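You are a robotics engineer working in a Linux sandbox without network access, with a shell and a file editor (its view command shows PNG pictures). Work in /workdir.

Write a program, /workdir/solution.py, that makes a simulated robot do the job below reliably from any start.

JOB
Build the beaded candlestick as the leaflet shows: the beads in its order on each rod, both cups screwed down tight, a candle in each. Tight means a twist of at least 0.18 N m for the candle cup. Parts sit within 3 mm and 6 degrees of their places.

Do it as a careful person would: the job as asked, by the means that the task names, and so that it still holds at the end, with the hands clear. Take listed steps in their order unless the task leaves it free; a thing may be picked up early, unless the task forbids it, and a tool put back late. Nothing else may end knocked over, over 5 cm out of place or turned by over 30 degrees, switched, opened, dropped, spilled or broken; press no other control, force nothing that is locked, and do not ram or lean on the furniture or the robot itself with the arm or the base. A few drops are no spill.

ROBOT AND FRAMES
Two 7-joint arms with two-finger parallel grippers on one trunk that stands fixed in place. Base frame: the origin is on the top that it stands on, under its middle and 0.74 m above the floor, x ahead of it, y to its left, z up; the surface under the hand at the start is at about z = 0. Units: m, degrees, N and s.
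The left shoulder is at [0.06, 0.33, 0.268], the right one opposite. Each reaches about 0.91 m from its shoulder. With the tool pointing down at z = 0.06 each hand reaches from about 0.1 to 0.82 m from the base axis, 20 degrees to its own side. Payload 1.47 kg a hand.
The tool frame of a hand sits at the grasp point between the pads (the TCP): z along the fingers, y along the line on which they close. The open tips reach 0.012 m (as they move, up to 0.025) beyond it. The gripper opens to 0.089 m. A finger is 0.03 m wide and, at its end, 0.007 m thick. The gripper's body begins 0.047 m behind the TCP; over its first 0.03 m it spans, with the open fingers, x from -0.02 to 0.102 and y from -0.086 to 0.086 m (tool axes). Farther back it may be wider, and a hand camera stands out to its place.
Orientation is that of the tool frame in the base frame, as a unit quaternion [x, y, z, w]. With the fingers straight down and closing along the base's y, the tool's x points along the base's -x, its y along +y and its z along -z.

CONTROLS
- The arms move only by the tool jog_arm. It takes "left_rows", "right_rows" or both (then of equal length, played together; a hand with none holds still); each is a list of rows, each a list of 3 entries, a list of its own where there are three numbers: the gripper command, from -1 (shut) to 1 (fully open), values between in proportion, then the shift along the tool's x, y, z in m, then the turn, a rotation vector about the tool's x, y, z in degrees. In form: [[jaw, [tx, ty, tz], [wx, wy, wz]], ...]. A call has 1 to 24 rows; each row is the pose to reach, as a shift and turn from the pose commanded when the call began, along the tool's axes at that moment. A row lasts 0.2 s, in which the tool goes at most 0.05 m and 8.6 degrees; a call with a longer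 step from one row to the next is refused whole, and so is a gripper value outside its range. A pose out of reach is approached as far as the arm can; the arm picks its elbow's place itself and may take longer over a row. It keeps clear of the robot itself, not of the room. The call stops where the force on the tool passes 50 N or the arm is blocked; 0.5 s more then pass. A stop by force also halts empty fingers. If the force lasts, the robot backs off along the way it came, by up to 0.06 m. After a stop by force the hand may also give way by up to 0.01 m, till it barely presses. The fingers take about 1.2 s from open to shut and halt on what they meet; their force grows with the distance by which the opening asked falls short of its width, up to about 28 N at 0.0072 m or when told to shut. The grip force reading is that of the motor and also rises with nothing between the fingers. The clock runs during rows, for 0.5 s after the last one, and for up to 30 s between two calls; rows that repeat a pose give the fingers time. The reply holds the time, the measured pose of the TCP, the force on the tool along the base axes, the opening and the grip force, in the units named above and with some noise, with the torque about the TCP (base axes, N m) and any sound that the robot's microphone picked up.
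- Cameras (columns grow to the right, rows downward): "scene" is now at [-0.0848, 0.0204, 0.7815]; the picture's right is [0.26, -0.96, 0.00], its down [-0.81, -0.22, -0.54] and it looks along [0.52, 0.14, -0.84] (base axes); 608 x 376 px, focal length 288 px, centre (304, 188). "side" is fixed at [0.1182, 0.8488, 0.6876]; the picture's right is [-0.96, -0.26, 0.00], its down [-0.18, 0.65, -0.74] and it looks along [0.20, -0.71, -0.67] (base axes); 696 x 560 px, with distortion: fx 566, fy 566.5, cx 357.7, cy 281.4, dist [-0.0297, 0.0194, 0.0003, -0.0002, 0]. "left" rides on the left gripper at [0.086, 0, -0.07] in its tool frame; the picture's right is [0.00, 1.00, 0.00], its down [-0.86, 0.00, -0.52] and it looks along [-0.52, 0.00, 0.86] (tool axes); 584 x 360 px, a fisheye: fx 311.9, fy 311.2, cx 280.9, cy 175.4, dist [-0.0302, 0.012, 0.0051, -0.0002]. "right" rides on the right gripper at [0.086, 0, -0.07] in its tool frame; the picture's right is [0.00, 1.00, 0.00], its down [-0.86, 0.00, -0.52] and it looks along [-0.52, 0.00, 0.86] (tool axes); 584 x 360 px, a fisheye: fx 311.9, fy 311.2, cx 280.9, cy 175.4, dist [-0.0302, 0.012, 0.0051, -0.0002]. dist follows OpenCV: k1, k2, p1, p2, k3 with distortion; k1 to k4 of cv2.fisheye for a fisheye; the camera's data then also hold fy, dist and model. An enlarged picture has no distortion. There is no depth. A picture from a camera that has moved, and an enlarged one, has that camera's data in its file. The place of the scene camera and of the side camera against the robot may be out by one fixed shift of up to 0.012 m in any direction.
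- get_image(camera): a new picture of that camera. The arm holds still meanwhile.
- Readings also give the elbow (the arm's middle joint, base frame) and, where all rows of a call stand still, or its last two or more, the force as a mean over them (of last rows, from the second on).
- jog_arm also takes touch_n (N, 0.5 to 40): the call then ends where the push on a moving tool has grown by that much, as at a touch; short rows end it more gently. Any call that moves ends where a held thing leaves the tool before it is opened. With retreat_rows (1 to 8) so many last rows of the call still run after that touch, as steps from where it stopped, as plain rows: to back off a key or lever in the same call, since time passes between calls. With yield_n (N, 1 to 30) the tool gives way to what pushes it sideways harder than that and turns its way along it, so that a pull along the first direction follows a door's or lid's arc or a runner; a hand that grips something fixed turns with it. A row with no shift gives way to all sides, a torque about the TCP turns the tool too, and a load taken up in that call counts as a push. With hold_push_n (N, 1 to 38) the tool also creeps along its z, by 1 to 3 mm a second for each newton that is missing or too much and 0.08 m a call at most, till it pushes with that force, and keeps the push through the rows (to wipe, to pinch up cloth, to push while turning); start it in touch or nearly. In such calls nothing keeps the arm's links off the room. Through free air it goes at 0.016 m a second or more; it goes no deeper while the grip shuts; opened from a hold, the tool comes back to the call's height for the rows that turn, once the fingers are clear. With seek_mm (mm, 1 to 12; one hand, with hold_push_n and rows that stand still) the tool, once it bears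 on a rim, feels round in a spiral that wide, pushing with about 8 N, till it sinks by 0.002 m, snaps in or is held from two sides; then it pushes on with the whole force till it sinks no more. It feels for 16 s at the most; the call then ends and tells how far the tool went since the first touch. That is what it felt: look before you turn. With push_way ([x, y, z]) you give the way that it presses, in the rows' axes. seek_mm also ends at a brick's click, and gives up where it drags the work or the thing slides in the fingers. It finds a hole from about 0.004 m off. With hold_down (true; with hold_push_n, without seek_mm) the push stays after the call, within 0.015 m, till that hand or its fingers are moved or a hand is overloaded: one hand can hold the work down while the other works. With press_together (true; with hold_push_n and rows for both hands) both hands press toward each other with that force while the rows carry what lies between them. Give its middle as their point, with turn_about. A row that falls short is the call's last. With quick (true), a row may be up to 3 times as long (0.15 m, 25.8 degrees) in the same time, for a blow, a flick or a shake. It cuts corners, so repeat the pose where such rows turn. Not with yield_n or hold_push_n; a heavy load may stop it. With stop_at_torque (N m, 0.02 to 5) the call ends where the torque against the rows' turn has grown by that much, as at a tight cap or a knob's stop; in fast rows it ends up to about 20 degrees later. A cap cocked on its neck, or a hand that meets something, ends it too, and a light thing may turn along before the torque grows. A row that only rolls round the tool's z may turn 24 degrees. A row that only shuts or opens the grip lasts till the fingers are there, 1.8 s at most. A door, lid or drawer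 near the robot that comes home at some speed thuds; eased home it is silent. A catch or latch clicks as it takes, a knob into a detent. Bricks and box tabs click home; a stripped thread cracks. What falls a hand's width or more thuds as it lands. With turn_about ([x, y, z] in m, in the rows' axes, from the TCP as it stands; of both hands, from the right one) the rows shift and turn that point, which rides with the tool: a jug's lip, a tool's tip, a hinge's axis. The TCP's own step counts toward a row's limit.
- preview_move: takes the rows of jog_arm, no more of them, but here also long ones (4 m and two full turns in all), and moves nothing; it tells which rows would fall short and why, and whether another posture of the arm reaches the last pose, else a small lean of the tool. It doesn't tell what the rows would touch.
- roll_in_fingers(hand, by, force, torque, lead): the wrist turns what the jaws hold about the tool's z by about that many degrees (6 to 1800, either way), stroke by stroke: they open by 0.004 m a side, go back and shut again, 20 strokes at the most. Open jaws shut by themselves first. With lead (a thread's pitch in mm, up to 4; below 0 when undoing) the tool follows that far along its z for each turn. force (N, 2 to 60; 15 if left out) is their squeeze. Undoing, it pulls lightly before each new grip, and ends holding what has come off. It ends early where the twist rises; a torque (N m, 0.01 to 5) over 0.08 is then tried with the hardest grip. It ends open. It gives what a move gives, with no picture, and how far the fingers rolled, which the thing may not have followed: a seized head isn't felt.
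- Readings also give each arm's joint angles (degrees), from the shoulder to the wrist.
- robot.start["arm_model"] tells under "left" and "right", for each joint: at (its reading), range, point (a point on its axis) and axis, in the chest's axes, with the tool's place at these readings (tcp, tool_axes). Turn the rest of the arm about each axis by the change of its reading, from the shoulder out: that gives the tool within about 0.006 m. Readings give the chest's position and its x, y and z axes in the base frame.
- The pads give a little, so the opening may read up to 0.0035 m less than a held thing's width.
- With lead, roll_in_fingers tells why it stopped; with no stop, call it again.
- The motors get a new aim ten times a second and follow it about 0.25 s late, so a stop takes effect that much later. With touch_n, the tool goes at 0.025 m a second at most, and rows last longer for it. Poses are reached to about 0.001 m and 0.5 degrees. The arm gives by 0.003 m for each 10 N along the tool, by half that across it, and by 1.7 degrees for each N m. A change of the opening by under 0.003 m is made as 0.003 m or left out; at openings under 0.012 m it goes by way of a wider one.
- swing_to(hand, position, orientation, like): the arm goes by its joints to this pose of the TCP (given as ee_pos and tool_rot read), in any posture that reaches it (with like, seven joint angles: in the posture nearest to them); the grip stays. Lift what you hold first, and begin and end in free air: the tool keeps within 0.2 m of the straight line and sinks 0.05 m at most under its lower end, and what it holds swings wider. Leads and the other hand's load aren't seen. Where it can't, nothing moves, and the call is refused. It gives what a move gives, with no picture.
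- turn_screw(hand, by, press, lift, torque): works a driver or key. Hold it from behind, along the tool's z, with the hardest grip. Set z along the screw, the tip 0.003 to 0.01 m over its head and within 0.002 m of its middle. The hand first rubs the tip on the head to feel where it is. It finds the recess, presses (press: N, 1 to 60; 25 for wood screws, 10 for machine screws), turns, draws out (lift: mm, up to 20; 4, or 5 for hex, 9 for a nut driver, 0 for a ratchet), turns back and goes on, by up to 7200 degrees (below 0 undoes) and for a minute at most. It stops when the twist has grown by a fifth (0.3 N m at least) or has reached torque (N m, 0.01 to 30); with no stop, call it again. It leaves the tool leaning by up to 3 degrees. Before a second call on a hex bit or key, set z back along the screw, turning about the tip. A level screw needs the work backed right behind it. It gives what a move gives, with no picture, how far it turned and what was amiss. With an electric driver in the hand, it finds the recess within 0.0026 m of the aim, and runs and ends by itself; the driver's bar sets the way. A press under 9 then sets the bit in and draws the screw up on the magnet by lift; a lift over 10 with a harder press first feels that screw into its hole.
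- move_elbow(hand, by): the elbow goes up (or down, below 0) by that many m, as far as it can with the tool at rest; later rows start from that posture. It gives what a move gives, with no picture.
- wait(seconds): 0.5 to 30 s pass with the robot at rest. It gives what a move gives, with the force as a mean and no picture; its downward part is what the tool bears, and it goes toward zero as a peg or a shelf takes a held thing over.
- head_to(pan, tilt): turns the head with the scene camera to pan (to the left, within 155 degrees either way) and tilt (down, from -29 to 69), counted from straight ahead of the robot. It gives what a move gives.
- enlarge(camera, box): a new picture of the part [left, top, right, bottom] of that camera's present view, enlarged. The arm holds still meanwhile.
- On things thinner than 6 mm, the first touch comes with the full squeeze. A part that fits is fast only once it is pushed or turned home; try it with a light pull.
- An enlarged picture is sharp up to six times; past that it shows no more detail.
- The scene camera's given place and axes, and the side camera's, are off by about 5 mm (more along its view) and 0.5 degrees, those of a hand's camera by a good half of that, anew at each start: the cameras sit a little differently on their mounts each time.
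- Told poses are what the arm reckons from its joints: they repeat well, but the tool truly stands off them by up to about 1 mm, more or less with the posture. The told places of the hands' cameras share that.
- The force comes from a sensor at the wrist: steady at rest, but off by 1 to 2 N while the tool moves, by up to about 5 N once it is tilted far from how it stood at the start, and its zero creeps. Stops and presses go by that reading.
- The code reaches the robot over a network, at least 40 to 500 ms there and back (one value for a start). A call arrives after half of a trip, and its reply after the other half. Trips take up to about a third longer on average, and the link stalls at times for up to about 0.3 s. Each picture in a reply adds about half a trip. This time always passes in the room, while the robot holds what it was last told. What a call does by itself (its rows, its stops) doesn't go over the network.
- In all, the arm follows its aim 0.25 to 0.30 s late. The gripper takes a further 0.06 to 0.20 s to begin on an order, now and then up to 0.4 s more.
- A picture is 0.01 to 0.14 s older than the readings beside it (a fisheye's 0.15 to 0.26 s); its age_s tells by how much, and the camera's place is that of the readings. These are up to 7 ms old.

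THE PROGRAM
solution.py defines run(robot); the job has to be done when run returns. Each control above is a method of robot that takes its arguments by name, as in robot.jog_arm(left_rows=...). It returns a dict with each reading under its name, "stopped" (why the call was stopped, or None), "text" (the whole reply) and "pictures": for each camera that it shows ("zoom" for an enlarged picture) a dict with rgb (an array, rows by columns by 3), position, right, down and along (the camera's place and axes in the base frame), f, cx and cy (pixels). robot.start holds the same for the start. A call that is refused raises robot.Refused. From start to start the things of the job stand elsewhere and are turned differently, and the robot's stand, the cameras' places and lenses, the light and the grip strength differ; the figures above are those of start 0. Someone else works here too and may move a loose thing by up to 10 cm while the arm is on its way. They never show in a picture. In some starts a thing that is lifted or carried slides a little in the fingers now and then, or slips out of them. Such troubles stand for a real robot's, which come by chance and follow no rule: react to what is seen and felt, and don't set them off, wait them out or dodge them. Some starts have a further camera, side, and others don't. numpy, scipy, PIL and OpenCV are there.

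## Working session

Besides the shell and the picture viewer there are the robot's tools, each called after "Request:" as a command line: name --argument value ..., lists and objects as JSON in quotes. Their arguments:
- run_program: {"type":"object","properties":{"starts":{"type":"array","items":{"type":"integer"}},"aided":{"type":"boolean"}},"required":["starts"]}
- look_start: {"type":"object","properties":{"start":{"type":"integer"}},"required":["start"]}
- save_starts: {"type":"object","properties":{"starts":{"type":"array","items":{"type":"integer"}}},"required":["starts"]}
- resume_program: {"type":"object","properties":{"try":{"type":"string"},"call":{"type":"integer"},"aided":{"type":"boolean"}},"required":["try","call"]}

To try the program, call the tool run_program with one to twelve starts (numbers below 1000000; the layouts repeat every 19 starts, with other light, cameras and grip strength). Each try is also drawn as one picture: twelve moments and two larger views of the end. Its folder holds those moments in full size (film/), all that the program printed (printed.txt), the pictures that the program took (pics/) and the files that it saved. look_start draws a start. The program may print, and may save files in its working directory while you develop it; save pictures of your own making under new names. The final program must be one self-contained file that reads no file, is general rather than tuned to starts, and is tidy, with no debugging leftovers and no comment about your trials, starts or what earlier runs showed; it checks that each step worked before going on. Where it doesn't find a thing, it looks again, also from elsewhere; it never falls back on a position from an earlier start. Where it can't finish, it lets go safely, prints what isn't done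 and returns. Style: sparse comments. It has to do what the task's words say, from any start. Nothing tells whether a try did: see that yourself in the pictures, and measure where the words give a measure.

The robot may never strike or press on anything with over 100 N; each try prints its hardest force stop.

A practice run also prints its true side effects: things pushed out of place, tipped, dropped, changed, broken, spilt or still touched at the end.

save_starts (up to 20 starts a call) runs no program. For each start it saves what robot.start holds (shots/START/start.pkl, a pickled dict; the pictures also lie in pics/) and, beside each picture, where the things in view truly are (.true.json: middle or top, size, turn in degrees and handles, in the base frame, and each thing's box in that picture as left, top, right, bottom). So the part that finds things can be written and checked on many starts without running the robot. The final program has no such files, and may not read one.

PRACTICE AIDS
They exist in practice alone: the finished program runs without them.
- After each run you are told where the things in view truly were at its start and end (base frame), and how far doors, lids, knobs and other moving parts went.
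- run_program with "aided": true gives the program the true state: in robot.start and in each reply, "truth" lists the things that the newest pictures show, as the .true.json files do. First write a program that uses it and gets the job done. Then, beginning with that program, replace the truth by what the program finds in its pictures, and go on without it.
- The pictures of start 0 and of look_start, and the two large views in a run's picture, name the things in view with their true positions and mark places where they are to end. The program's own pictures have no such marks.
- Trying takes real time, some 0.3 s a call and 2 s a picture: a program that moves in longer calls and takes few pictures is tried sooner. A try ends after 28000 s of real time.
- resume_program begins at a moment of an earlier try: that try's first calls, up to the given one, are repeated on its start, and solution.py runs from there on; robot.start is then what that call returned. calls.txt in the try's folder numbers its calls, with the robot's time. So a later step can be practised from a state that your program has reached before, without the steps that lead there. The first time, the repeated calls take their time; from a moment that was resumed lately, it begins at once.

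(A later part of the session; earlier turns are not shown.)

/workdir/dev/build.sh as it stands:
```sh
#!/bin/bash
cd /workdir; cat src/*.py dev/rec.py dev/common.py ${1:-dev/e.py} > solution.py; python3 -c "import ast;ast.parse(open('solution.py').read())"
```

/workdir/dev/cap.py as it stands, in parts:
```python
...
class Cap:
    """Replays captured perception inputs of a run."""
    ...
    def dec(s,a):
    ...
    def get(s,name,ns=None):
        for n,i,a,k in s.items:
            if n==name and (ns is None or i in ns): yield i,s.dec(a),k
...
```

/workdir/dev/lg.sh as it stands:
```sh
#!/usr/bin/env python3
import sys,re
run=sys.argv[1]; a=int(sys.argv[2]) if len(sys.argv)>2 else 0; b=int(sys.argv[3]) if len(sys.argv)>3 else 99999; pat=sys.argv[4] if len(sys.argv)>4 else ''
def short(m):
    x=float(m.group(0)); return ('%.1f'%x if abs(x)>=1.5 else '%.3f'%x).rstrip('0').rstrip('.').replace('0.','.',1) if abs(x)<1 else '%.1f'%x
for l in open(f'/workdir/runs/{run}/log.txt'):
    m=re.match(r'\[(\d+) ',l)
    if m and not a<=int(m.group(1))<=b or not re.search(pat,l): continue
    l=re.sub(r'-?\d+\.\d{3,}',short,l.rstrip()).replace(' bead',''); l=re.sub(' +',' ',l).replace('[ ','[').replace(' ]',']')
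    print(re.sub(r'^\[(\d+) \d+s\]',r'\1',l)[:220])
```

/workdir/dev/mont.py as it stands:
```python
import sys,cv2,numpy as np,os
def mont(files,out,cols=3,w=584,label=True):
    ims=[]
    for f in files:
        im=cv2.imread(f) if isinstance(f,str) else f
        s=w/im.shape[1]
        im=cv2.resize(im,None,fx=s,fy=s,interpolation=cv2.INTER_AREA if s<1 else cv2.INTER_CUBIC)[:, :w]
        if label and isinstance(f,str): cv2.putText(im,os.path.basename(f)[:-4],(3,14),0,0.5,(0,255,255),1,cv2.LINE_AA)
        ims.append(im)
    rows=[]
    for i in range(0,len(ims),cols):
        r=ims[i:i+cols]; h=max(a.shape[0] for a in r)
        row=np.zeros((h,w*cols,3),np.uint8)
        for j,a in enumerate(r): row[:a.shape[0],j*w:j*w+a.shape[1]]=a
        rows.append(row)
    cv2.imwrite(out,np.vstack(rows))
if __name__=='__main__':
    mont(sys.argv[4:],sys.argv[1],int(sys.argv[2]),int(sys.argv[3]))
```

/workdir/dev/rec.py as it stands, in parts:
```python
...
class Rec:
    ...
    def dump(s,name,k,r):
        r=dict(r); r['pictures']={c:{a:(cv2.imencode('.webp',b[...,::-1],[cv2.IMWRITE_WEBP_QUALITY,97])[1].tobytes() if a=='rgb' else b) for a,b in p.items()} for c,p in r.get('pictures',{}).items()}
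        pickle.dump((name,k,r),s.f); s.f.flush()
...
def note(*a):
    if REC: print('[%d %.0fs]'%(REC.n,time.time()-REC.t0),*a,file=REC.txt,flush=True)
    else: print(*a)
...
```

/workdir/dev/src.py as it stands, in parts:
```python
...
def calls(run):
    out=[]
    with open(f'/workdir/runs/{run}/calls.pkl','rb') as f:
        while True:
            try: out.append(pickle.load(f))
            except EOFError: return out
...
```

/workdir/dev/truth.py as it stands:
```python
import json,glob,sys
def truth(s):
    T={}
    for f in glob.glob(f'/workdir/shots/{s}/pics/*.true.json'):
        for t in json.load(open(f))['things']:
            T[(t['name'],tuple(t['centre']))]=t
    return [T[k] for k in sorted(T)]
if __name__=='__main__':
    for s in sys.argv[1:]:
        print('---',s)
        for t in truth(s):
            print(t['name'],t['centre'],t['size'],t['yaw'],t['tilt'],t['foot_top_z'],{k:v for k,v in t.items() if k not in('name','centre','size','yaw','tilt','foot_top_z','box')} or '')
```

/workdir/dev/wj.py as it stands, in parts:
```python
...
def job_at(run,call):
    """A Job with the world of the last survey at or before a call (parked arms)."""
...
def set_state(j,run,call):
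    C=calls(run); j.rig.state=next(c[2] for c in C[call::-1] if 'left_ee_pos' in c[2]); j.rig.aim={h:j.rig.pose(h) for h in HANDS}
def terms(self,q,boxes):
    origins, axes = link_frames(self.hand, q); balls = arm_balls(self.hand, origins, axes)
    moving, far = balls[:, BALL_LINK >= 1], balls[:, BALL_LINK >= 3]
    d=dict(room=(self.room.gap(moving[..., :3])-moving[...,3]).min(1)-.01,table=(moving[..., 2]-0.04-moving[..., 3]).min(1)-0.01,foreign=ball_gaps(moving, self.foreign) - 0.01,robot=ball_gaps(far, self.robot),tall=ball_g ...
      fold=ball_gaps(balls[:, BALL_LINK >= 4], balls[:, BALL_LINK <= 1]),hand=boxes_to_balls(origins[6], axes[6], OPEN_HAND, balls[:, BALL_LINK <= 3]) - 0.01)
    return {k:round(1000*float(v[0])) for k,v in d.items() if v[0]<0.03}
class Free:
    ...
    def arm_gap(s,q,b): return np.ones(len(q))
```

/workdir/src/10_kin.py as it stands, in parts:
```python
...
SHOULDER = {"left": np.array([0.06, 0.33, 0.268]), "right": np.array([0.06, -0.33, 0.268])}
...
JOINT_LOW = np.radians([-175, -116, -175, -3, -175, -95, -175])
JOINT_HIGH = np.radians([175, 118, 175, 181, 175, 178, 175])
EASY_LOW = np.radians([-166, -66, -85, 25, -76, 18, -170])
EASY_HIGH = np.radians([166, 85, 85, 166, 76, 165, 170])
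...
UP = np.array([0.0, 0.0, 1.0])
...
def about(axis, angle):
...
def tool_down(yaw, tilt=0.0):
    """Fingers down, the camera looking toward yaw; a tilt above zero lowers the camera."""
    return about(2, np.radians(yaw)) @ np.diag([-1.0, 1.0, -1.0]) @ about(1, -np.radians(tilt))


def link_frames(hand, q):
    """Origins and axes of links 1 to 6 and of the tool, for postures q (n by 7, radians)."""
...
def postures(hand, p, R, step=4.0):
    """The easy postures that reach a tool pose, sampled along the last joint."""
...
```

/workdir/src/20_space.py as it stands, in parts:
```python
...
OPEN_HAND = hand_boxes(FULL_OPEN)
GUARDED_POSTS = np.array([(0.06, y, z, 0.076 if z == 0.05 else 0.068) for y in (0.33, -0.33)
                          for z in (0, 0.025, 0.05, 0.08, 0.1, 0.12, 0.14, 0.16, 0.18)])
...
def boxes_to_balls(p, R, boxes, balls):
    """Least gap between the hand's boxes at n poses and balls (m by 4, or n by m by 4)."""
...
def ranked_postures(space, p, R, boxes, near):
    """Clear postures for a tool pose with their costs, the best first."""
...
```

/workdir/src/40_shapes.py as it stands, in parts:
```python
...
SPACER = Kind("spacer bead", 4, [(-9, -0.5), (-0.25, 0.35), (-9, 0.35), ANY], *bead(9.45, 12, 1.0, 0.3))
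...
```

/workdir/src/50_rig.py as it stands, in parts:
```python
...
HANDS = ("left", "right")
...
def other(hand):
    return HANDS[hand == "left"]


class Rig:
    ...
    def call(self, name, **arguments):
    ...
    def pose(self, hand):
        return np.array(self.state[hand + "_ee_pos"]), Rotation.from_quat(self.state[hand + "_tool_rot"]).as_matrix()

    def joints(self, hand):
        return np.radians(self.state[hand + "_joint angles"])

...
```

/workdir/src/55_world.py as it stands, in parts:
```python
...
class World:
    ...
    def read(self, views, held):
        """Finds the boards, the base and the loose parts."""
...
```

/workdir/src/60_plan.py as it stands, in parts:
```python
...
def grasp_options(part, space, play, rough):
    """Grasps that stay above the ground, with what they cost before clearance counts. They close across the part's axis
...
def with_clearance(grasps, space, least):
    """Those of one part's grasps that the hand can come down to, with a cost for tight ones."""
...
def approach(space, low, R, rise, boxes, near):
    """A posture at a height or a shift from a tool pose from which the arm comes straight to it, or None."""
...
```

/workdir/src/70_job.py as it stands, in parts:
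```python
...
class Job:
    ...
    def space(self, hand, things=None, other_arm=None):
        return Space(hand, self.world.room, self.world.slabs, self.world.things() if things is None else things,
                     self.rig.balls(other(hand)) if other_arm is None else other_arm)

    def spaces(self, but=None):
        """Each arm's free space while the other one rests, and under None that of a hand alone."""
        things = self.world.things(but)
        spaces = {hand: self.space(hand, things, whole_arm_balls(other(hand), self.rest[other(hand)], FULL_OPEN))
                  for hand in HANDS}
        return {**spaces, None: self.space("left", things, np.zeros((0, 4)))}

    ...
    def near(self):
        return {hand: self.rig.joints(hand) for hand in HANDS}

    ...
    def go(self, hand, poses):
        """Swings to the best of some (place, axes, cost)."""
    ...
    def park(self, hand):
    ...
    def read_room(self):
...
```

```bash
cd /workdir; for s in 5 6 7 9; do echo "=== $s"; dev/lg.sh 023_start$s 0 9999 'TROUBLE|lean|False$|left the|REFUSED|END'; done; cd dev; python3 t13.py 023_start5 023_start6 023_start7 023_start9; ls ../runs/023_start10; cat ../runs/023_start10/printed.txt | tail -5
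```

```text
=== 5
121 REFUSED swing_to it found no way there; nothing moved
121 TROUBLE swing_to was refused: it found no way there; nothing moved
122 REFUSED swing_to it found no way there; nothing moved
122 TROUBLE swing_to was refused: it found no way there; nothing moved
329 lean [0.4 -1.6 -0.7]
337 grasp spacer left at [.142 .403 .009] [.99 -.109 -.084] cost 3.96 z [-.837 -.224 -0.5] False
349 TROUBLE no clear line for the hand
350 grasp spacer left at [.142 .403 .01] [-.813 .142 .565] cost 5.05 z [-.866 0. -0.5] False
358 TROUBLE no clear line for the hand
358 grasp spacer left at [.142 .403 .01] [-.802 .134 .581] cost 6.94 z [-.866 0. -0.5] False
366 TROUBLE no clear line for the hand
406 grasp spacer left at [.139 .403 .01] [-.811 .131 .57] cost 8.95 z [-.837 -.224 -0.5] False
413 TROUBLE the left hand was stopped: the arm fell short
414 grasp spacer left at [.139 .403 .01] [-.813 .141 .565] cost 6.16 z [-.483 -.129 -.866] False
420 TROUBLE the left hand was stopped: the arm fell short
421 grasp spacer left at [.139 .403 .01] [-.813 .141 .565] cost 10.97 z [-.837 -.224 -0.5] False
429 TROUBLE the left hand was stopped: the arm fell short
469 grasp spacer left at [.142 .404 .009] [.993 -.032 -.111] cost 13.78 z [-.837 -.224 -0.5] False
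479 TROUBLE no clear line for the hand
480 grasp spacer left at [.142 .404 .01] [-.814 .142 .564] cost 14.85 z [-.866 0. -0.5] False
488 TROUBLE no clear line for the hand
488 grasp spacer left at [.142 .404 .01] [-.803 .131 .581] cost 16.73 z [-.866 0. -0.5] False
497 TROUBLE no clear line for the hand
538 grasp spacer left at [.142 .404 .009] [.992 -.038 -.123] cost 19.57 z [-.866 0. -0.5] False
563 TROUBLE a spacer was moved to get at it
604 END t 1473.4
=== 6
118 TROUBLE the fingers didn't get round the round
133 TROUBLE the fingers missed the round
222 lean [0.2 -0.1 -0.4]
254 lean [-0.8 -2. 5.]
390 REFUSED swing_to it found no way there; nothing moved
390 TROUBLE swing_to was refused: it found no way there; nothing moved
493 TROUBLE no spacer can be gripped
536 TROUBLE no spacer can be gripped
572 TROUBLE no spacer can be gripped
610 TROUBLE no spacer can be gripped
646 TROUBLE no spacer can be gripped
685 TROUBLE no spacer can be gripped
721 TROUBLE no spacer can be gripped
767 TROUBLE the spacer lies otherwise than it seemed
768 TROUBLE no spacer can be gripped
806 TROUBLE no spacer can be gripped
845 END t 2046.9
=== 7
161 lean [1.7 2.5 7.3]
308 REFUSED swing_to it found no way there; nothing moved
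308 TROUBLE swing_to was refused: it found no way there; nothing moved
309 REFUSED swing_to it found no way there; nothing moved
309 TROUBLE swing_to was refused: it found no way there; nothing moved
310 REFUSED swing_to it found no way there; nothing moved
310 TROUBLE swing_to was refused: it found no way there; nothing moved
371 TROUBLE the round lies otherwise than it seemed
418 lean [0. 0.9 0.4]
476 TROUBLE no spacer can be gripped
516 TROUBLE no spacer can be gripped
553 TROUBLE no spacer can be gripped
593 TROUBLE no spacer can be gripped
629 TROUBLE no spacer can be gripped
669 TROUBLE no spacer can be gripped
707 TROUBLE no spacer can be gripped
747 TROUBLE no spacer can be gripped
783 TROUBLE no spacer can be gripped
823 TROUBLE no spacer can be gripped
859 END t 1938.3
=== 9
61 REFUSED swing_to it found no way there; nothing moved
61 TROUBLE swing_to was refused: it found no way there; nothing moved
106 lean [1.9 1.3 0.4]
189 lean [0.3 1.6 0.7]
466 TROUBLE the cup lies otherwise than it seemed
640 TROUBLE the candle can't be lowered as it is held
688 END t 2248.2
023_start5 L 7 ok 7 along -0.21 0.62 across -0.08 0.68
023_start5 R 3 ok 2 along 0.71 0.87 across -0.51 0.76
023_start6 L 10 ok 9 along -0.01 0.86 across 0.4 0.34
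023_start6 R 3 ok 2 along 0.1 0.78 across -0.17 0.66
023_start7 L 12 ok 10 along 0.25 0.81 across 0.21 0.85
023_start7 R 1 ok 1 along -0.19 0.0 across 1.11 0.0
023_start9 L 7 ok 5 along 0.61 0.52 across -0.61 0.72
023_start9 R 7 ok 7 along 0.34 0.71 across -0.08 0.53
all 50 0.86 [0.2056 0.0047] [0.7927 0.7567]
-1.1 -0.95 27 0.8148148148148148 [0.1787 0.0485] [0.7389 0.8528]
-0.95 -0.8 10 0.8 [ 0.052  -0.1868] [0.8184 0.6103]
-0.8 0 12 1.0 [0.3745 0.0776] [0.8816 0.6305]
calls.pkl
cap.pkl
log.txt
pics
printed.txt
solution.py
```

```bash
cd /workdir; cat runs/023_start10/log.txt | tail -5; ls -la runs/023_start10 runs/023_start4 runs/023_start16; ls runs/023_start6; tail -3 runs/023_start4/log.txt; tail -3 runs/023_start16/log.txt; tail -3 runs/023_start12/log.txt
```

```text
runs/023_start10:
total 1568
drwxr-xr-x  4 agent agent    4096 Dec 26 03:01 .
drwxr-xr-x 51 agent agent    4096 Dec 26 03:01 ..
drwxr-xr-x  2 agent agent    4096 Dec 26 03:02 .link
-rw-r--r--  1 agent agent 1467306 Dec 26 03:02 calls.pkl
-rw-r--r--  1 agent agent       0 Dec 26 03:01 cap.pkl
-rw-r--r--  1 agent agent       0 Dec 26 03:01 log.txt
drwxr-xr-x  2 agent agent    4096 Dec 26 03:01 pics
-rw-r--r--  1 agent agent       0 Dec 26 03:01 printed.txt
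-rw-r--r--  1 agent agent  115786 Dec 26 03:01 solution.py

runs/023_start16:
total 1772
drwxr-xr-x  4 agent agent    4096 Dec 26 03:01 .
drwxr-xr-x 51 agent agent    4096 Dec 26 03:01 ..
drwxr-xr-x  2 agent agent    4096 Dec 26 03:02 .link
-rw-r--r--  1 agent agent 1678861 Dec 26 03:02 calls.pkl
-rw-r--r--  1 agent agent       0 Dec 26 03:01 cap.pkl
-rw-r--r--  1 agent agent       0 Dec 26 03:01 log.txt
drwxr-xr-x  2 agent agent    4096 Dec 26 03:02 pics
-rw-r--r--  1 agent agent       0 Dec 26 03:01 printed.txt
-rw-r--r--  1 agent agent  115786 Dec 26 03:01 solution.py

runs/023_start4:
total 3004
drwxr-xr-x  4 agent agent    4096 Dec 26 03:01 .
drwxr-xr-x 51 agent agent    4096 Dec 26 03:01 ..
drwxr-xr-x  2 agent agent    4096 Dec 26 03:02 .link
-rw-r--r--  1 agent agent 2936968 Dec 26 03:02 calls.pkl
-rw-r--r--  1 agent agent       0 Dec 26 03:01 cap.pkl
-rw-r--r--  1 agent agent       0 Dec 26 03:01 log.txt
drwxr-xr-x  2 agent agent    4096 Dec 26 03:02 pics
-rw-r--r--  1 agent agent       0 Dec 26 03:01 printed.txt
-rw-r--r--  1 agent agent  115786 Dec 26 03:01 solution.py
calls.pkl
calls.txt
cap.pkl
film
film.png
log.txt
pics
printed.txt
solution.py
```

```bash
cd /workdir/dev; cat cap.py; cat > t15.py <<'E'
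from cap import *
import resource
c=Cap('023_start6'); print(resource.getrusage(0).ru_maxrss/1e3)
n,i,a,k=[it for it in c.items if it[0]=='read'][0]
room,views,held,stacks,tight=c.dec(a)
print(len(views),views[0].rgb.shape,resource.getrusage(0).ru_maxrss/1e3)
w=World(room); t=time.time(); w.read(views,held); print(time.time()-t,resource.getrusage(0).ru_maxrss/1e3,[list(v.cache) for v in views[:3]])
E
python3 t15.py; free -m; nproc
```

```text
from sv import *
import os
class Cap:
    """Replays captured perception inputs of a run."""
    def __init__(s,run):
        s.run=run; s.C=calls(run); s.items=[]
        with open(f'/workdir/runs/{run}/cap.pkl','rb') as f:
            while True:
                try: s.items.append(pickle.load(f))
                except EOFError: break
    def view(s,i,offset=np.zeros(6),grey=None,hidden=None):
        class Fake: Refused=Exception
        f=Fake(); f.start=next(c[2] for c in s.C[i::-1] if 'left_ee_pos' in c[2]); rig=Rig(f); n,k,r=s.C[i]
        f.enlarge=lambda **kk:{'pictures':{'zoom':decode(r['pictures']['zoom'])}}
        rig.offset[k['camera']]=offset; v=rig.enlarge(k['camera'],k['box']); v.index=i
        if grey is not None: v.grey=grey
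        return v if hidden is None else v.without(hidden)
    def dec(s,a):
        if isinstance(a,list): return [s.dec(b) for b in a]
        if isinstance(a,tuple) and a and isinstance(a[0],str):
            if a[0]=='View': return s.view(*a[1:])
            if a[0]=='Kind': return KN[a[1]]
            if a[0]=='Rod': return ROD_ENDS[a[1]]
            d={k:s.dec(b) for k,b in a[1].items()}
            if a[0]=='Part':
                p=Part(d['kind'],d['at'],d['axis']); p.__dict__.update(d); return p
            o=globals()[a[0]].__new__(globals()[a[0]]); o.__dict__.update(d); return o
        return a
    def get(s,name,ns=None):
        for n,i,a,k in s.items:
            if n==name and (ns is None or i in ns): yield i,s.dec(a),k
def shade(v):
    v=copy.copy(v); v.rgb=np.where(v.open[...,None]>0,v.rgb,v.rgb//2+np.uint8([0,0,90])); return v
125.612
22 (584, 584, 3) 159.488
20.21121335029602 595.22 [[('contrast', 1.5), ('contrast', 1.0), ('contrast', 2.2), ('tones', 2.2), ('contrast', 3.3)], [('contrast', 1.5), ('contrast', 1.0), ('contrast', 2.2), ('tones', 2.2)], [('contrast', 1.5), ('contrast', 1.0), ('contrast', 2.2), ('tones', 2.2)]]
               total        used        free      shared  buff/cache   available
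Mem:            3984         363        3420          13         430        3621
Swap:              0           0           0
2
```

```bash
cd /workdir/dev; cat > t16.py <<'E'
from wj import *
def diag(run,call,kind):
    j=job_at(run,call); w=j.world
    print(run,'boards',[(b.middle.round(3),round(np.degrees(b.yaw))) for b in w.boards],'tips',w.stand.tips,[len(s) for s in w.stand.stacks])
    for p in w.parts: print('  ',p.kind.name,p.at.round(3),p.axis.round(2),round(p.score,2))
    for p in [p for p in w.parts if p.kind is kind]:
        sp=j.spaces(p)
        for rough in(False,True):
            o=grasp_options(p,sp[None],0.0025,rough); c=with_clearance(o,sp[None],-0.0015) if o else []
            Rs={g.R.tobytes():g for g in c}
            n={h:[0,0,0] for h in HANDS}
            for g in Rs.values():
                for h in HANDS:
                    n[h][0]+=len(postures(h,g.p,g.R))>0
                    n[h][1]+=len(ranked_postures(sp[h],g.p,g.R,g.hold.releasing,j.near()[h])[0])>0
                    n[h][2]+=bool(approach(sp[h],g.p,g.R,0.06,g.hold.releasing,j.near()[h]))
            print(p.at,'rough',rough,len(o),len(c),len(Rs),n)
            print('    dirs',sorted({(round(np.degrees(np.arctan2(*(-g.R[:2,0])[::-1]))),round(np.degrees(np.arcsin(-g.R[2,0])))) for g in Rs.values()})[:40])
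if __name__=='__main__':
    diag('023_start6',500,SPACER); diag('023_start7',480,SPACER); diag('023_start5',330,SPACER)
E
python3 t16.py
```

```text
023_start6 boards [(array([ 0.295, -0.101]), 0), (array([0.295, 0.432]), 0)] tips [array([0.2503, 0.1984, 0.172 ]), array([0.1809, 0.1264, 0.136 ])] [1, 1]
   candle [0.393 0.084 0.008] [0.01 1.   0.03] 0.88
   disc bead [0.397 0.434 0.011] [0.64 0.01 0.77] 0.8
   dish [ 0.209 -0.205  0.014] [0. 0. 1.] 0.65
   barrel bead [ 0.182 -0.05   0.012] [ 0.99 -0.12 -0.06] 0.64
   barrel bead [ 0.245 -0.088  0.023] [0. 0. 1.] 0.61
   round bead [ 0.438 -0.165  0.012] [0. 0. 1.] 0.6
   round bead [0.248 0.288 0.012] [0. 0. 1.] 0.59
   disc bead [0.342 0.403 0.015] [0. 0. 1.] 0.58
   candle [0.36  0.519 0.046] [0. 0. 1.] 0.56
   cup [ 0.278 -0.126  0.023] [-0.97 -0.24 -0.02] 0.53
   cup [0.31  0.556 0.022] [-0.07 -1.    0.01] 0.53
   dish [0.211 0.544 0.014] [0. 0. 1.] 0.52
   spacer bead [0.175 0.392 0.006] [0. 0. 1.] 0.52
   small bead [0.191 0.285 0.01 ] [0. 0. 1.] 0.51
   disc bead [0.267 0.437 0.015] [0. 0. 1.] 0.51
   small bead [0.339 0.321 0.018] [0. 0. 1.] 0.51
   spacer bead [0.221 0.011 0.015] [0. 0. 1.] 0.48
   round bead [ 0.355 -0.025  0.021] [0. 0. 1.] 0.48
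[0.175  0.3922 0.006 ] rough False 118 34 20 {'left': [0, 0, 0], 'right': [1, 0, 0]}
    dirs [(-165, 0), (-165, 10), (-150, 0), (-150, 10), (-135, 0), (-135, 10), (-120, 0), (-120, 10), (-105, 0), (-105, 10), (-90, 0), (-15, -10), (-15, 0), (75, -10), (75, 0), (90, 0), (165, 0), (165, 10), (180, 0), (180, 10)]
[0.175  0.3922 0.006 ] rough True 114 32 20 {'left': [0, 0, 0], 'right': [1, 0, 0]}
    dirs [(-165, 0), (-165, 10), (-150, 0), (-150, 10), (-135, 0), (-135, 10), (-120, 0), (-120, 10), (-105, 0), (-105, 10), (-90, 0), (-15, -10), (-15, 0), (75, -10), (75, 0), (90, 0), (165, 0), (165, 10), (180, 0), (180, 10)]
[0.2209 0.0115 0.015 ] rough False 248 127 55 {'left': [54, 54, 54], 'right': [55, 55, 52]}
    dirs [(-165, 0), (-165, 10), (-150, 0), (-150, 10), (-105, -10), (-105, 0), (-105, 10), (-90, -10), (-90, 0), (-90, 10), (-75, -10), (-75, 0), (-60, -10), (-60, 0), (-60, 10), (-45, -10), (-45, 0), (-45, 10), (-30, -10), (-30, 0), (-30, 10), (-15, -10), (-15, 0), (-15, 10), (0, -10), (0, 0), (0, 10), (15, -10), (15, 0), (30, -10), (30, 0), (75, -10), (75, 0), (75, 10), (90, -10), (90, 0), (90, 10), (105, -10), (105, 0), (105, 10)]
[0.2209 0.0115 0.015 ] rough True 248 127 55 {'left': [54, 54, 54], 'right': [55, 55, 52]}
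    dirs [(-165, 0), (-165, 10), (-150, 0), (-150, 10), (-105, -10), (-105, 0), (-105, 10), (-90, -10), (-90, 0), (-90, 10), (-75, -10), (-75, 0), (-60, -10), (-60, 0), (-60, 10), (-45, -10), (-45, 0), (-45, 10), (-30, -10), (-30, 0), (-30, 10), (-15, -10), (-15, 0), (-15, 10), (0, -10), (0, 0), (0, 10), (15, -10), (15, 0), (30, -10), (30, 0), (75, -10), (75, 0), (75, 10), (90, -10), (90, 0), (90, 10), (105, -10), (105, 0), (105, 10)]
023_start7 boards [(array([ 0.245, -0.101]), 0), (array([0.243, 0.43 ]), 0)] tips [array([0.2832, 0.153 , 0.172 ]), array([0.1865, 0.1783, 0.136 ])] [5, 4]
   candle [0.098 0.005 0.011] [-1.    0.    0.02] 0.77
   dish [0.185 0.518 0.014] [0. 0. 1.] 0.77
   candle [0.285 0.397 0.046] [0. 0. 1.] 0.7
   cup [0.275 0.532 0.023] [ 0.07 -0.96  0.28] 0.66
   cup [ 0.219 -0.128  0.026] [-0.8  -0.6   0.01] 0.63
   small bead [0.166 0.3   0.018] [0. 0. 1.] 0.58
   round bead [ 0.359 -0.095  0.014] [-0.92 -0.34  0.21] 0.56
   spacer bead [0.19  0.42  0.015] [0. 0. 1.] 0.53
   dish [ 0.191 -0.229  0.014] [0. 0. 1.] 0.5
   spacer bead [0.318 0.59  0.006] [0. 0. 1.] 0.37
[0.1902 0.4204 0.015 ] rough False 216 155 55 {'left': [0, 0, 0], 'right': [0, 0, 0]}
    dirs [(-165, -10), (-165, 0), (-165, 10), (-150, -10), (-150, 0), (-150, 10), (-135, -10), (-135, 0), (-135, 10), (-120, 0), (-120, 10), (-105, -10), (-105, 0), (-105, 10), (-90, -10), (-90, 0), (-90, 10), (-75, -10), (-75, 0), (-75, 10), (-60, -10), (-60, 0), (-60, 10), (-45, -10), (-45, 0), (-45, 10), (-30, 0), (-30, 10), (-15, -10), (-15, 0), (-15, 10), (0, -10), (0, 0), (0, 10), (75, -10), (75, 0), (75, 10), (90, -10), (90, 0), (90, 10)]
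[0.1902 0.4204 0.015 ] rough True 216 155 55 {'left': [0, 0, 0], 'right': [0, 0, 0]}
    dirs [(-165, -10), (-165, 0), (-165, 10), (-150, -10), (-150, 0), (-150, 10), (-135, -10), (-135, 0), (-135, 10), (-120, 0), (-120, 10), (-105, -10), (-105, 0), (-105, 10), (-90, -10), (-90, 0), (-90, 10), (-75, -10), (-75, 0), (-75, 10), (-60, -10), (-60, 0), (-60, 10), (-45, -10), (-45, 0), (-45, 10), (-30, 0), (-30, 10), (-15, -10), (-15, 0), (-15, 10), (0, -10), (0, 0), (0, 10), (75, -10), (75, 0), (75, 10), (90, -10), (90, 0), (90, 10)]
[0.318  0.5898 0.006 ] rough False 168 168 56 {'left': [56, 56, 55], 'right': [0, 0, 0]}
    dirs [(-165, -10), (-165, 0), (-165, 10), (-150, -10), (-150, 0), (-135, -10), (-135, 0), (-120, -10), (-120, 0), (-105, -10), (-105, 0), (-90, -10), (-90, 0), (-90, 10), (-75, -10), (-75, 0), (-60, -10), (-60, 0), (-45, -10), (-45, 0), (-30, -10), (-30, 0), (-15, -10), (-15, 0), (-15, 10), (0, -10), (0, 0), (0, 10), (15, -10), (15, 0), (15, 10), (30, 0), (30, 10), (45, 0), (45, 10), (60, 0), (60, 10), (75, 0), (75, 10), (90, -10)]
[0.318  0.5898 0.006 ] rough True 164 164 56 {'left': [56, 56, 55], 'right': [0, 0, 0]}
    dirs [(-165, -10), (-165, 0), (-165, 10), (-150, -10), (-150, 0), (-135, -10), (-135, 0), (-120, -10), (-120, 0), (-105, -10), (-105, 0), (-90, -10), (-90, 0), (-90, 10), (-75, -10), (-75, 0), (-60, -10), (-60, 0), (-45, -10), (-45, 0), (-30, -10), (-30, 0), (-15, -10), (-15, 0), (-15, 10), (0, -10), (0, 0), (0, 10), (15, -10), (15, 0), (15, 10), (30, 0), (30, 10), (45, 0), (45, 10), (60, 0), (60, 10), (75, 0), (75, 10), (90, -10)]
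023_start5 boards [(array([ 0.225, -0.147]), -7), (array([0.244, 0.38 ]), 0)] tips [array([0.2917, 0.0641, 0.172 ]), array([0.197 , 0.0964, 0.136 ])] [0, 0]
   candle [ 0.348 -0.232  0.038] [0. 0. 1.] 0.83
   dish [0.186 0.469 0.014] [0. 0. 1.] 0.77
   candle [0.191 0.302 0.046] [0. 0. 1.] 0.71
   disc bead [0.297 0.517 0.011] [0.01 0.67 0.74] 0.71
   dish [ 0.156 -0.227  0.014] [0. 0. 1.] 0.68
   cup [ 0.32  -0.085  0.022] [ 0.68 -0.73 -0.01] 0.65
   barrel bead [ 0.147 -0.026  0.023] [0. 0. 1.] 0.62
   cup [0.174 0.361 0.024] [-0.91 -0.23  0.34] 0.59
   round bead [ 0.253 -0.268  0.021] [0. 0. 1.] 0.57
   barrel bead [ 0.145 -0.136  0.023] [0. 0. 1.] 0.56
   disc bead [0.242 0.355 0.015] [0. 0. 1.] 0.56
   disc bead [0.321 0.346 0.015] [0. 0. 1.] 0.56
   spacer bead [ 0.231 -0.147  0.015] [0. 0. 1.] 0.54
   spacer bead [0.14  0.278 0.01 ] [-0.72 -0.15  0.68] 0.52
   round bead [0.232 0.229 0.012] [0. 0. 1.] 0.51
   round bead [ 0.161 -0.087  0.021] [0. 0. 1.] 0.49
   small bead [0.164 0.221 0.01 ] [0. 0. 1.] 0.48
   small bead [0.292 0.39  0.018] [0. 0. 1.] 0.46
   spacer bead [0.142 0.403 0.009] [ 0.99 -0.11 -0.08] 0.41
   spacer bead [0.331 0.001 0.006] [0. 0. 1.] 0.4
[ 0.2307 -0.1469  0.015 ] rough False 216 100 44 {'left': [44, 44, 44], 'right': [22, 8, 9]}
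    dirs [(-165, -10), (-165, 0), (-150, -10), (-150, 0), (-135, -10), (-135, 0), (-135, 10), (-120, -10), (-120, 0), (-120, 10), (-105, -10), (-105, 0), (-105, 10), (-90, -10), (-90, 0), (-90, 10), (-75, -10), (-75, 0), (-60, -10), (-60, 0), (0, 0), (0, 10), (15, 0), (15, 10), (30, 0), (30, 10), (45, -10), (45, 0), (45, 10), (60, -10), (60, 0), (60, 10), (75, -10), (75, 0), (75, 10), (90, -10), (90, 0), (90, 10), (105, 0), (105, 10)]
[ 0.2307 -0.1469  0.015 ] rough True 216 100 44 {'left': [44, 44, 44], 'right': [22, 8, 9]}
    dirs [(-165, -10), (-165, 0), (-150, -10), (-150, 0), (-135, -10), (-135, 0), (-135, 10), (-120, -10), (-120, 0), (-120, 10), (-105, -10), (-105, 0), (-105, 10), (-90, -10), (-90, 0), (-90, 10), (-75, -10), (-75, 0), (-60, -10), (-60, 0), (0, 0), (0, 10), (15, 0), (15, 10), (30, 0), (30, 10), (45, -10), (45, 0), (45, 10), (60, -10), (60, 0), (60, 10), (75, -10), (75, 0), (75, 10), (90, -10), (90, 0), (90, 10), (105, 0), (105, 10)]
[0.1405 0.2777 0.0101] rough False 42 0 0 {'left': [0, 0, 0], 'right': [0, 0, 0]}
    dirs []
[0.1405 0.2777 0.0101] rough True 158 0 0 {'left': [0, 0, 0], 'right': [0, 0, 0]}
    dirs []
[0.1419 0.403  0.0095] rough False 27 0 0 {'left': [0, 0, 0], 'right': [0, 0, 0]}
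    dirs []
[0.1419 0.403  0.0095] rough True 105 4 4 {'left': [4, 4, 2], 'right': [0, 0, 0]}
    dirs [(0, -60), (0, -50), (15, -60), (15, -50)]
[0.3314 0.0012 0.006 ] rough False 52 30 18 {'left': [18, 18, 18], 'right': [18, 18, 18]}
    dirs [(-105, 0), (-105, 10), (-90, 0), (-45, 0), (-30, 0), (-30, 10), (-15, 0), (0, 0), (0, 10), (15, 0), (15, 10), (75, -10), (75, 0), (90, 0), (105, 0), (120, 0), (135, 0), (150, -10)]
[0.3314 0.0012 0.006 ] rough True 52 30 18 {'left': [18, 18, 18], 'right': [18, 18, 18]}
    dirs [(-105, 0), (-105, 10), (-90, 0), (-45, 0), (-30, 0), (-30, 10), (-15, 0), (0, 0), (0, 10), (15, 0), (15, 10), (75, -10), (75, 0), (90, 0), (105, 0), (120, 0), (135, 0), (150, -10)]
```

```bash
cd /workdir/dev; cat > t17.py <<'E'
from wj import *
import src
E0=EASY_LOW.copy(),EASY_HIGH.copy()
def diag(run,call,at):
    j=job_at(run,call); w=j.world
    p=min(w.parts,key=lambda p:np.linalg.norm(p.at[:2]-at)); sp=j.spaces(p)
    o=grasp_options(p,sp[None],0.0025,True); c=with_clearance(o,sp[None],-0.0015) if o else []
    Rs={g.R.tobytes():g for g in c}
    EASY_LOW[:]=JOINT_LOW+0.05; EASY_HIGH[:]=JOINT_HIGH-0.05
    print(run,p.at)
    for g in list(Rs.values())[::2]:
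        q=postures('left',g.p,g.R)
        d=(round(np.degrees(np.arctan2(*(-g.R[:2,0])[::-1]))),round(np.degrees(np.arcsin(-g.R[2,0]))))
        if not len(q): print(d,'none'); continue
        gap=sp['left'].arm_gap(q,g.hold.releasing)
        ex=np.maximum(np.maximum(E0[0]-q,q-E0[1]),0).sum(1)
        ok=gap>0.004
        if not ok.any(): k=gap.argmax(); print(d,len(q),'no clear',np.degrees(q[k]).round(),terms(sp['left'],q[k:k+1],None)); continue
        k=np.flatnonzero(ok)[ex[ok].argmin()]
        print(d,len(q),ok.sum(),np.degrees(q[k]).round(),'excess %.0f'%np.degrees(ex[k]),terms(sp['left'],q[k:k+1],None),link_frames('left',q[k])[0][2].round(2))
    EASY_LOW[:],EASY_HIGH[:]=E0
diag('023_start6',500,(0.175,.39)); diag('023_start7',480,(.19,.42))
E
python3 t17.py
```

```text
023_start6 [0.175  0.3922 0.006 ]
(75, -10) 88 44 [ 58. -39. -77. 169. 129. -40. 106.] excess 114 {'hand': 27} [[0.01 0.51 0.5 ]]
(75, 0) 78 42 [ 58. -33. -61. 176. 125. -35. 126.] excess 112 {'fold': 14, 'hand': 7} [[0.03 0.47 0.53]]
(165, 0) 68 37 [  56.  -33.  -61.  176.  124.  -35. -146.] excess 111 {'fold': 13, 'hand': 8} [[0.02 0.47 0.53]]
(-165, 0) 68 35 [  56.  -34.  -60.  177.  124.  -36. -114.] excess 112 {'fold': 7, 'hand': 23} [[0.02 0.47 0.53]]
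(-135, 0) 65 33 [ 55. -31. -58. 176. 127. -33. -86.] excess 112 {'fold': 14, 'hand': 21} [[0.02 0.46 0.53]]
(-105, 0) 70 38 [ 58. -33. -61. 176. 125. -35. -54.] excess 112 {'fold': 14, 'hand': 7} [[0.03 0.47 0.53]]
(-15, 0) 78 42 [ 57. -32. -62. 175. 125. -34.  34.] excess 110 {'fold': 17, 'hand': 11} [[0.03 0.47 0.53]]
(180, 10) 80 41 [  77.  -32.  -82.  168.  129.  -42. -134.] excess 114 {} [[0.08 0.49 0.52]]
(-150, 10) 88 46 [  71.  -37.  -82.  167.  128.  -43. -110.] excess 115 {} [[0.05 0.51 0.51]]
(-120, 10) 80 42 [ 63. -39. -79. 168. 129. -41. -86.] excess 114 {} [[0.02 0.51 0.5 ]]
023_start7 [0.1902 0.4204 0.015 ]
(0, -10) 89 78 [  20.  -83.  -78.  178.  -74.   93. -162.] excess 29 {} [[-0.19  0.48  0.31]]
(90, -10) 83 46 [ 55. -47. -79. 165. 125. -47. 118.] excess 113 {} [[-0.02  0.53  0.47]]
(120, -10) 86 48 [ 45. -41. -73. 167. 128. -38. 142.] excess 110 {} [[-0.03  0.49  0.5 ]]
(150, -10) 78 47 [ 36. -35. -62. 170. 131. -31. 170.] excess 108 {} [[-0.03  0.45  0.52]]
(180, -10) 63 41 [  36.  -38.  -53.  176.  121.  -32. -142.] excess 105 {'fold': 10, 'hand': 22} [[-0.04  0.45  0.52]]
(-150, -10) 64 44 [  32.  -29.  -41.  177.  124.  -28. -106.] excess 104 {'fold': 8} [[-0.01  0.42  0.54]]
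(-105, -10) 71 44 [ 48. -23. -49. 175. 122. -32. -50.] excess 105 {'fold': 14, 'hand': 21} [[0.03 0.42 0.55]]
(-75, -10) 78 48 [ 63. -23. -64. 171. 123. -37. -22.] excess 108 {} [[0.06 0.43 0.55]]
(-45, -10) 85 48 [ 73. -26. -77. 167. 126. -41.   2.] excess 110 {} [[0.07 0.46 0.54]]
(0, 0) 84 54 [ 59. -31. -72. 167. 126. -37.  38.] excess 106 {} [[0.03 0.47 0.53]]
(90, 0) 84 52 [ 54. -34. -71. 168. 123. -39. 126.] excess 106 {} [[0.01 0.48 0.52]]
(120, 0) 83 51 [ 51. -33. -69. 169. 125. -38. 154.] excess 108 {} [[0.01 0.47 0.52]]
(150, 0) 78 48 [  56.  -35.  -69.  169.  123.  -39. -170.] excess 108 {} [[0.02 0.48 0.52]]
(180, 0) 78 46 [  49.  -31.  -65.  170.  127.  -36. -146.] excess 110 {} [[0.01 0.46 0.53]]
(-150, 0) 86 48 [  52.  -34.  -66.  172.  124.  -39. -110.] excess 110 {} [[0.01 0.48 0.52]]
(-120, 0) 79 43 [ 55. -34. -66. 171. 124. -39. -78.] excess 110 {} [[0.01 0.48 0.52]]
(-90, 0) 79 47 [ 56. -31. -66. 170. 127. -37. -50.] excess 109 {} [[0.02 0.47 0.53]]
(-60, 0) 80 49 [ 59. -33. -69. 169. 125. -38. -18.] excess 108 {} [[0.03 0.48 0.52]]
(-30, 0) 88 54 [ 59. -32. -70. 168. 125. -37.  10.] excess 107 {} [[0.03 0.47 0.53]]
(0, 10) 71 45 [ 36. -38. -53. 176. 121. -32.  38.] excess 105 {'fold': 10, 'hand': 22} [[-0.04  0.45  0.52]]
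(90, 10) 85 49 [ 58. -24. -57. 173. 121. -36. 146.] excess 106 {'fold': 21, 'hand': 26} [[0.05 0.43 0.55]]
(120, 10) 79 46 [ 69. -24. -71. 169. 125. -39. 170.] excess 109 {} [[0.07 0.44 0.54]]
(-165, 10) 82 71 [ 18. -80. -77. 177. -72.  89.  30.] excess 25 {} [[-0.2   0.47  0.33]]
(-135, 10) 88 75 [ 13. -79. -78. 177. -69.  85.  54.] excess 24 {} [[-0.21  0.44  0.34]]
(-105, 10) 80 71 [  8. -96. -86. 178. -77.  98.  82.] excess 44 {} [[-0.22  0.42  0.24]]
(-75, 10) 76 41 [ 50. -45. -76. 166. 126. -43. -50.] excess 111 {} [[-0.03  0.51  0.48]]
(-45, 10) 73 43 [ 43. -44. -69. 170. 124. -38. -18.] excess 108 {} [[-0.04  0.49  0.49]]
(-15, 10) 83 51 [ 37. -40. -59. 174. 122. -34.  18.] excess 106 {'fold': 20, 'hand': 24} [[-0.05  0.47  0.51]]
```

```bash
cd /workdir/dev; cat truth.py; ls ../shots; cat > t18.py <<'E'
from src import *
for s in range(19):
    try: T=truth(s)
    except Exception as e: print(s,e); continue
    T=T.values() if isinstance(T,dict) else T
    out=[]
    for t in T:
        c=np.array(t['centre']); r=min(np.linalg.norm(c[:2]-S[:2]) for S in SHOULDER.values()); r0=np.linalg.norm(c[:2])
        if r<0.165 or r0<0.14 or c[0]>0.46 or c[1]>0.62 or c[1]<-0.33: out.append('%s(%.2f,%.2f,%.3f r%.0f t%.0f)'%(t['name'][:9],*c,1000*min(r,r0),t.get('tilt',0)))
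    print(s,' '.join(out))
E
python3 t18.py; python3 - <<'E'
import sys; sys.path.insert(0,'/workdir/dev')
from src import *
C=calls('023_start5')
for i in(413,420,429):
    for k in(i-1,i):
        n,a,r=C[k]
        if r.get('stopped') or 'short' in r.get('text',''): print(k,n,r['text'][:330].replace('\n',' | '),r['left_joint angles'],r['left_ee_pos'])
E
```

```text
import json,glob,sys
def truth(s):
    T={}
    for f in glob.glob(f'/workdir/shots/{s}/pics/*.true.json'):
        for t in json.load(open(f))['things']:
            T[(t['name'],tuple(t['centre']))]=t
    return [T[k] for k in sorted(T)]
if __name__=='__main__':
    for s in sys.argv[1:]:
        print('---',s)
        for t in truth(s):
            print(t['name'],t['centre'],t['size'],t['yaw'],t['tilt'],t['foot_top_z'],{k:v for k,v in t.items() if k not in('name','centre','size','yaw','tilt','foot_top_z','box')} or '')
0
1
10
11
12
13
14
15
16
17
18
2
3
4
5
6
7
8
9
0 beeswax c(0.47,0.44,0.047 r426 t0) disc bead(0.47,0.34,0.015 r410 t0)
1 disc bead(0.19,0.31,0.011 r133 t39)
2 
3 small bea(0.21,0.28,0.010 r162 t180)
4 beeswax c(0.16,0.44,0.010 r152 t90) disc bead(0.19,0.25,0.010 r152 t35) disc bead(0.19,0.33,0.012 r134 t50)
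5 beeswax c(0.19,0.30,0.047 r135 t0) small bea(0.16,0.22,0.010 r151 t0) spacer be(0.14,0.40,0.010 r108 t54) spacer be(0.14,0.28,0.010 r96 t43)
6 small bea(0.19,0.28,0.010 r139 t0) spacer be(0.17,0.39,0.006 r130 t180)
7 disc bead(0.14,0.46,0.012 r148 t81) small bea(0.17,0.30,0.019 r112 t0) spacer be(0.19,0.42,0.015 r160 t0)
8 disc bead(0.50,0.47,0.011 r460 t39) round bea(0.51,-0.12,0.013 r498 t80)
9 spacer be(0.18,0.30,0.006 r130 t0)
10 beeswax c(0.20,0.34,0.047 r145 t0) disc bead(0.14,0.38,0.011 r96 t43) small bea(0.17,0.29,0.019 r117 t0)
11 
12 
13 disc bead(0.19,0.38,0.012 r138 t81) round bea(0.21,0.27,0.013 r161 t100)
14 small bea(0.15,0.31,0.011 r93 t99)
15 beeswax c(0.15,0.39,0.010 r103 t90) round bea(0.11,0.00,0.012 r109 t0) small bea(0.21,0.26,0.010 r165 t0)
16 disc bead(0.20,0.40,0.015 r157 t0) small bea(0.21,0.31,0.019 r148 t0) spacer be(0.17,0.35,0.015 r117 t0)
17 
18 spacer be(0.21,0.33,0.015 r155 t0)
413 jog_arm t: 1048.0 | left_ee_pos: [0.1589, 0.3898, 0.0831] | left_tool_rot: [-0.117, 0.889, -0.06, -0.44] | left_contact_force: [-1.1, -0.4, -1.7] | left_wrist_torque: [-0.03, 0.11, -0.03] | left_gripper_width: 0.0283 | left_finger_force: 0.0 | left_joint angles: [63.9, -95.8, -90.9, 147.7, -48.0, 126.2, -116.1] | left_elbow: [-0.021, 0.615, 0.2371] | lef [63.9, -95.8, -90.9, 147.7, -48.0, 126.2, -116.1] [0.1589, 0.3898, 0.0831]
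420 jog_arm t: 1068.2 | left_ee_pos: [0.1552, 0.3895, 0.0864] | left_tool_rot: [0.958, 0.126, -0.255, 0.034] | left_contact_force: [-0.9, 0.0, -0.7] | left_wrist_torque: [-0.04, -0.04, 0.0] | left_gripper_width: 0.0253 | left_finger_force: 0.1 | left_joint angles: [21.9, -49.2, -52.6, 169.7, -33.4, 83.1, 22.2] | left_elbow: [-0.111, 0.4439, 0.4841] | left ha [21.9, -49.2, -52.6, 169.7, -33.4, 83.1, 22.2] [0.1552, 0.3895, 0.0864]
429 jog_arm t: 1099.0 | left_ee_pos: [0.1586, 0.3905, 0.0829] | left_tool_rot: [-0.118, 0.887, -0.059, -0.442] | left_contact_force: [-1.2, -0.5, -1.5] | left_wrist_torque: [-0.02, 0.08, -0.03] | left_gripper_width: 0.0283 | left_finger_force: 0.1 | left_joint angles: [64.0, -95.8, -91.0, 147.5, -47.9, 126.3, -116.0] | left_elbow: [-0.0208, 0.6149, 0.238] |  [64.0, -95.8, -91.0, 147.5, -47.9, 126.3, -116.0] [0.1586, 0.3905, 0.0829]
```

```bash
cd /workdir/dev; python3 - <<'E'
from wj import *
C=calls('023_start5'); j=job_at('023_start5',410)
for i in(413,420,429):
    n,a,r=C[i]; print([l[:260] for l in r['text'].split('\n') if not re.match(r'(left|right)_|chest|head|t:',l)] if (re:=__import__('re')) else 0)
    set_state(j,'023_start5',i); sp=j.space('left'); p,R=j.rig.pose('left'); 
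    print(len(a['left_rows']),a['left_rows'][-1],C[i-1][2].get('left_ee_pos'),p)
    print('guard',boxes_to_balls(p[None],R[None],OPEN_HAND,GUARDED_POSTS),terms(sp,j.rig.joints('left')[None],None))
E
cat t14.py e_self.py; python3 -c "
from truth import truth
for s in (15,16,14,10):
    for t in truth(s):
        c=t['centre']
        if (c[0]-.06)**2+(c[1]-.33)**2<.2**2: print(s,t['name'],c,t['size'],t['yaw'],t['tilt'])"
```

```text
["left hand out of reach, approached as far as the arm can: row 3 (row 3: the arm would meet the robot's body; short by 0.021 m and 3.0 degrees)", "left joints allow a turn about the tool's z of: [0.0, -60.0]"]
4 [-0.3653752723723227, [0.020787490569088136, 0.0650987930174688, 0.03600498982751952], [-1.8194478880189498e-15, -9.999999999999998, 1.4906758268341051e-15]] None [0.1589 0.3898 0.0831]
guard [0.0243] {'room': 18}
["left hand out of reach, approached as far as the arm can: row 1 (row 1: the arm would meet the robot's body; short by 0.006 m and 0.0 degrees)", "left joints allow a turn about the tool's z of: [0.0, -50.0]"]
3 [-0.4327910027094013, [-0.0173205080756888, 0.046000000000000006, 0.010000000000000014], [-3.1274093251894523e-17, 1.803334105327052e-15, 7.34745391345753e-16]] None [0.1552 0.3895 0.0864]
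guard [0.0185] {}
["left hand out of reach, approached as far as the arm can: row 3 (row 3: the arm would meet the robot's body; short by 0.021 m and 3.0 degrees)", "left joints allow a turn about the tool's z of: [0.0, -60.0]"]
4 [-0.3653752723723227, [0.020867339840818604, 0.06523041964469875, 0.036143292823104065], [-8.322911931697516e-16, -9.999999999999998, 9.154959247024037e-16]] None [0.1586 0.3905 0.0829]
guard [0.0241] {'room': 18}
import sys,re; sys.path.insert(0,'/workdir/dev')
from src import *
P=pickle.load(open('/workdir/runs/022_start0/probe.pkl','rb'))
tab={}; D=[]
for hand,col,az,tilt,roll,z,jaw,a,b,R,q,qo,t in P:
    m=re.search(r'row 2: (.*?); short by ([\d.]+) m and ([\d.]+)',t)
    if not m or 'row 1' in t: tab.setdefault((hand[0],col[1],az,tilt,roll),[]).append('   -   '); continue
    s=float(m[2]); p=b+s*unit(a-b); w=(jaw+1)/2*0.089
    g=boxes_to_balls(p[None],R,hand_boxes(w),TRUNK_BALLS)[0]
    tab.setdefault((hand[0],col[1],az,tilt,roll),[]).append('%3.0f/%2.0f%s'%(1000*np.linalg.norm(p[:2]-col),1000*g,{'the arm would meet the robot\'s body':' ','the arm would meet the other arm':'o'}.get(m[1],'j')))
    D.append((hand,col,p,R,w,m[1],q,qo))
if __name__=='__main__':
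    for k,v in tab.items(): print(str(k).ljust(28),' '.join(v))
def _run(robot):
    job=Job(robot); rig=job.rig; job.world=World(job.read_room()); job.park('right'); job.park('left'); out=[]
    for hand,col,azs in (('left',(0.06,0.33),(-55,0,50)),('right',(0.06,0.33),(-55,)),('left',(0,0),(30,)),):
        job.park(other(hand))
        for az,tilt,roll in product(azs,(0,30,55),(0,90,180)):
            u=np.array([math.cos(math.radians(az)),math.sin(math.radians(az)),0])
            R=tool_down(az+180,tilt)@about(2,math.radians(roll)); p=np.r_[col,0.27]+0.24*u
            try: job.go(hand,[(p,R,0)])
            except Trouble as t: note('skip',hand,az,tilt,roll); continue
            p,R=rig.aim[hand]
            for z,jaw in ((0.02,-0.4),(0.02,1),(0.06,-0.4),(0.10,-0.4),(0.15,-0.4),(0.2,-0.4)):
                a=np.r_[p[:2],z]; b=a-0.2*u
                rows=[[jaw,((x-p)@R).tolist(),[0,0,0]] for x in (a,b)]
                try: r=rig.call('preview_move',**{hand+'_rows':rows})
                except Trouble as t: note(t); continue
                out.append((hand,col,az,tilt,roll,z,jaw,a,b,R,rig.joints(hand),rig.joints(other(hand)),r['text']))
            pickle.dump(out,open('probe.pkl','wb'))
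15 beeswax candle [0.146, 0.386, 0.01] [0.021, 0.021, 0.075] 90.0 90
15 disc bead [0.234, 0.406, 0.015] [0.026, 0.025, 0.012] 18.0 0
15 small bead [0.21, 0.262, 0.01] [0.023, 0.022, 0.019] -134.0 0
16 disc bead [0.198, 0.404, 0.015] [0.026, 0.025, 0.012] 46.0 0
16 round bead [0.245, 0.33, 0.021] [0.028, 0.027, 0.024] -90.0 0
16 small bead [0.206, 0.309, 0.019] [0.023, 0.022, 0.019] 179.0 0
16 spacer bead [0.175, 0.353, 0.015] [0.019, 0.018, 0.012] 140.0 0
14 small bead [0.15, 0.308, 0.011] [0.023, 0.022, 0.019] 108.0 99
10 beeswax candle [0.204, 0.344, 0.047] [0.021, 0.021, 0.075] -75.0 0
10 disc bead [0.143, 0.379, 0.011] [0.026, 0.025, 0.012] -60.0 43
10 drip dish [0.187, 0.468, 0.014] [0.055, 0.055, 0.01] -90.0 0
10 small bead [0.172, 0.295, 0.019] [0.023, 0.022, 0.019] -67.0 0
10 spacer bead [0.249, 0.378, 0.015] [0.019, 0.018, 0.012] 108.0 0
```

```bash
cd /workdir/dev; cat > e_self2.py <<'E'
def _run(robot):
    job=Job(robot); rig=job.rig; job.world=World(job.read_room()); job.park('right'); job.park('left'); out=[]; rng=np.random.default_rng(1)
    for hand,col,azs,n in (('left',(0.06,0.33),(-55,-20,15,50),130),('right',(0.06,-0.33),(50,),100),('left',(0,0),(-15,25),100),):
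        job.park(other(hand))
        for az,roll in product(azs,(0,180)):
            u=np.array([math.cos(math.radians(az)),math.sin(math.radians(az)),0]); v=np.cross(UP,u)
            R=tool_down(az+180,38)@about(2,math.radians(roll)); p=np.r_[col,0.27]+0.22*u
            try: job.go(hand,[(p,R,0)])
            except Trouble as t: note('skip',hand,az,roll); continue
            p,R0=rig.aim[hand]
            for _ in range(n):
                tilt,dy,side,z=rng.uniform(15,68),rng.normal(0,25),rng.uniform(-.06,.06),0.005+0.15*rng.random()**1.7
                R=tool_down(az+180+dy,tilt)@about(2,math.radians(roll)); turn=Rotation.from_matrix(R0.T@R).as_rotvec(degrees=True).tolist()
                a=np.r_[col,z]+0.17*u+side*v; b=a-0.15*u
                rows=[[-0.4,((x-p)@R0).tolist(),turn] for x in (a,b)]
                try: r=rig.call('preview_move',**{hand+'_rows':rows})
                except Trouble as t: note(t); continue
                out.append((hand,col,az,tilt,roll,z,-0.4,a,b,R,rig.joints(hand),rig.joints(other(hand)),r['text']))
            pickle.dump(out,open('probe.pkl','wb'))
E
./build.sh dev/e_self2.py
```

```text
(no output)
```

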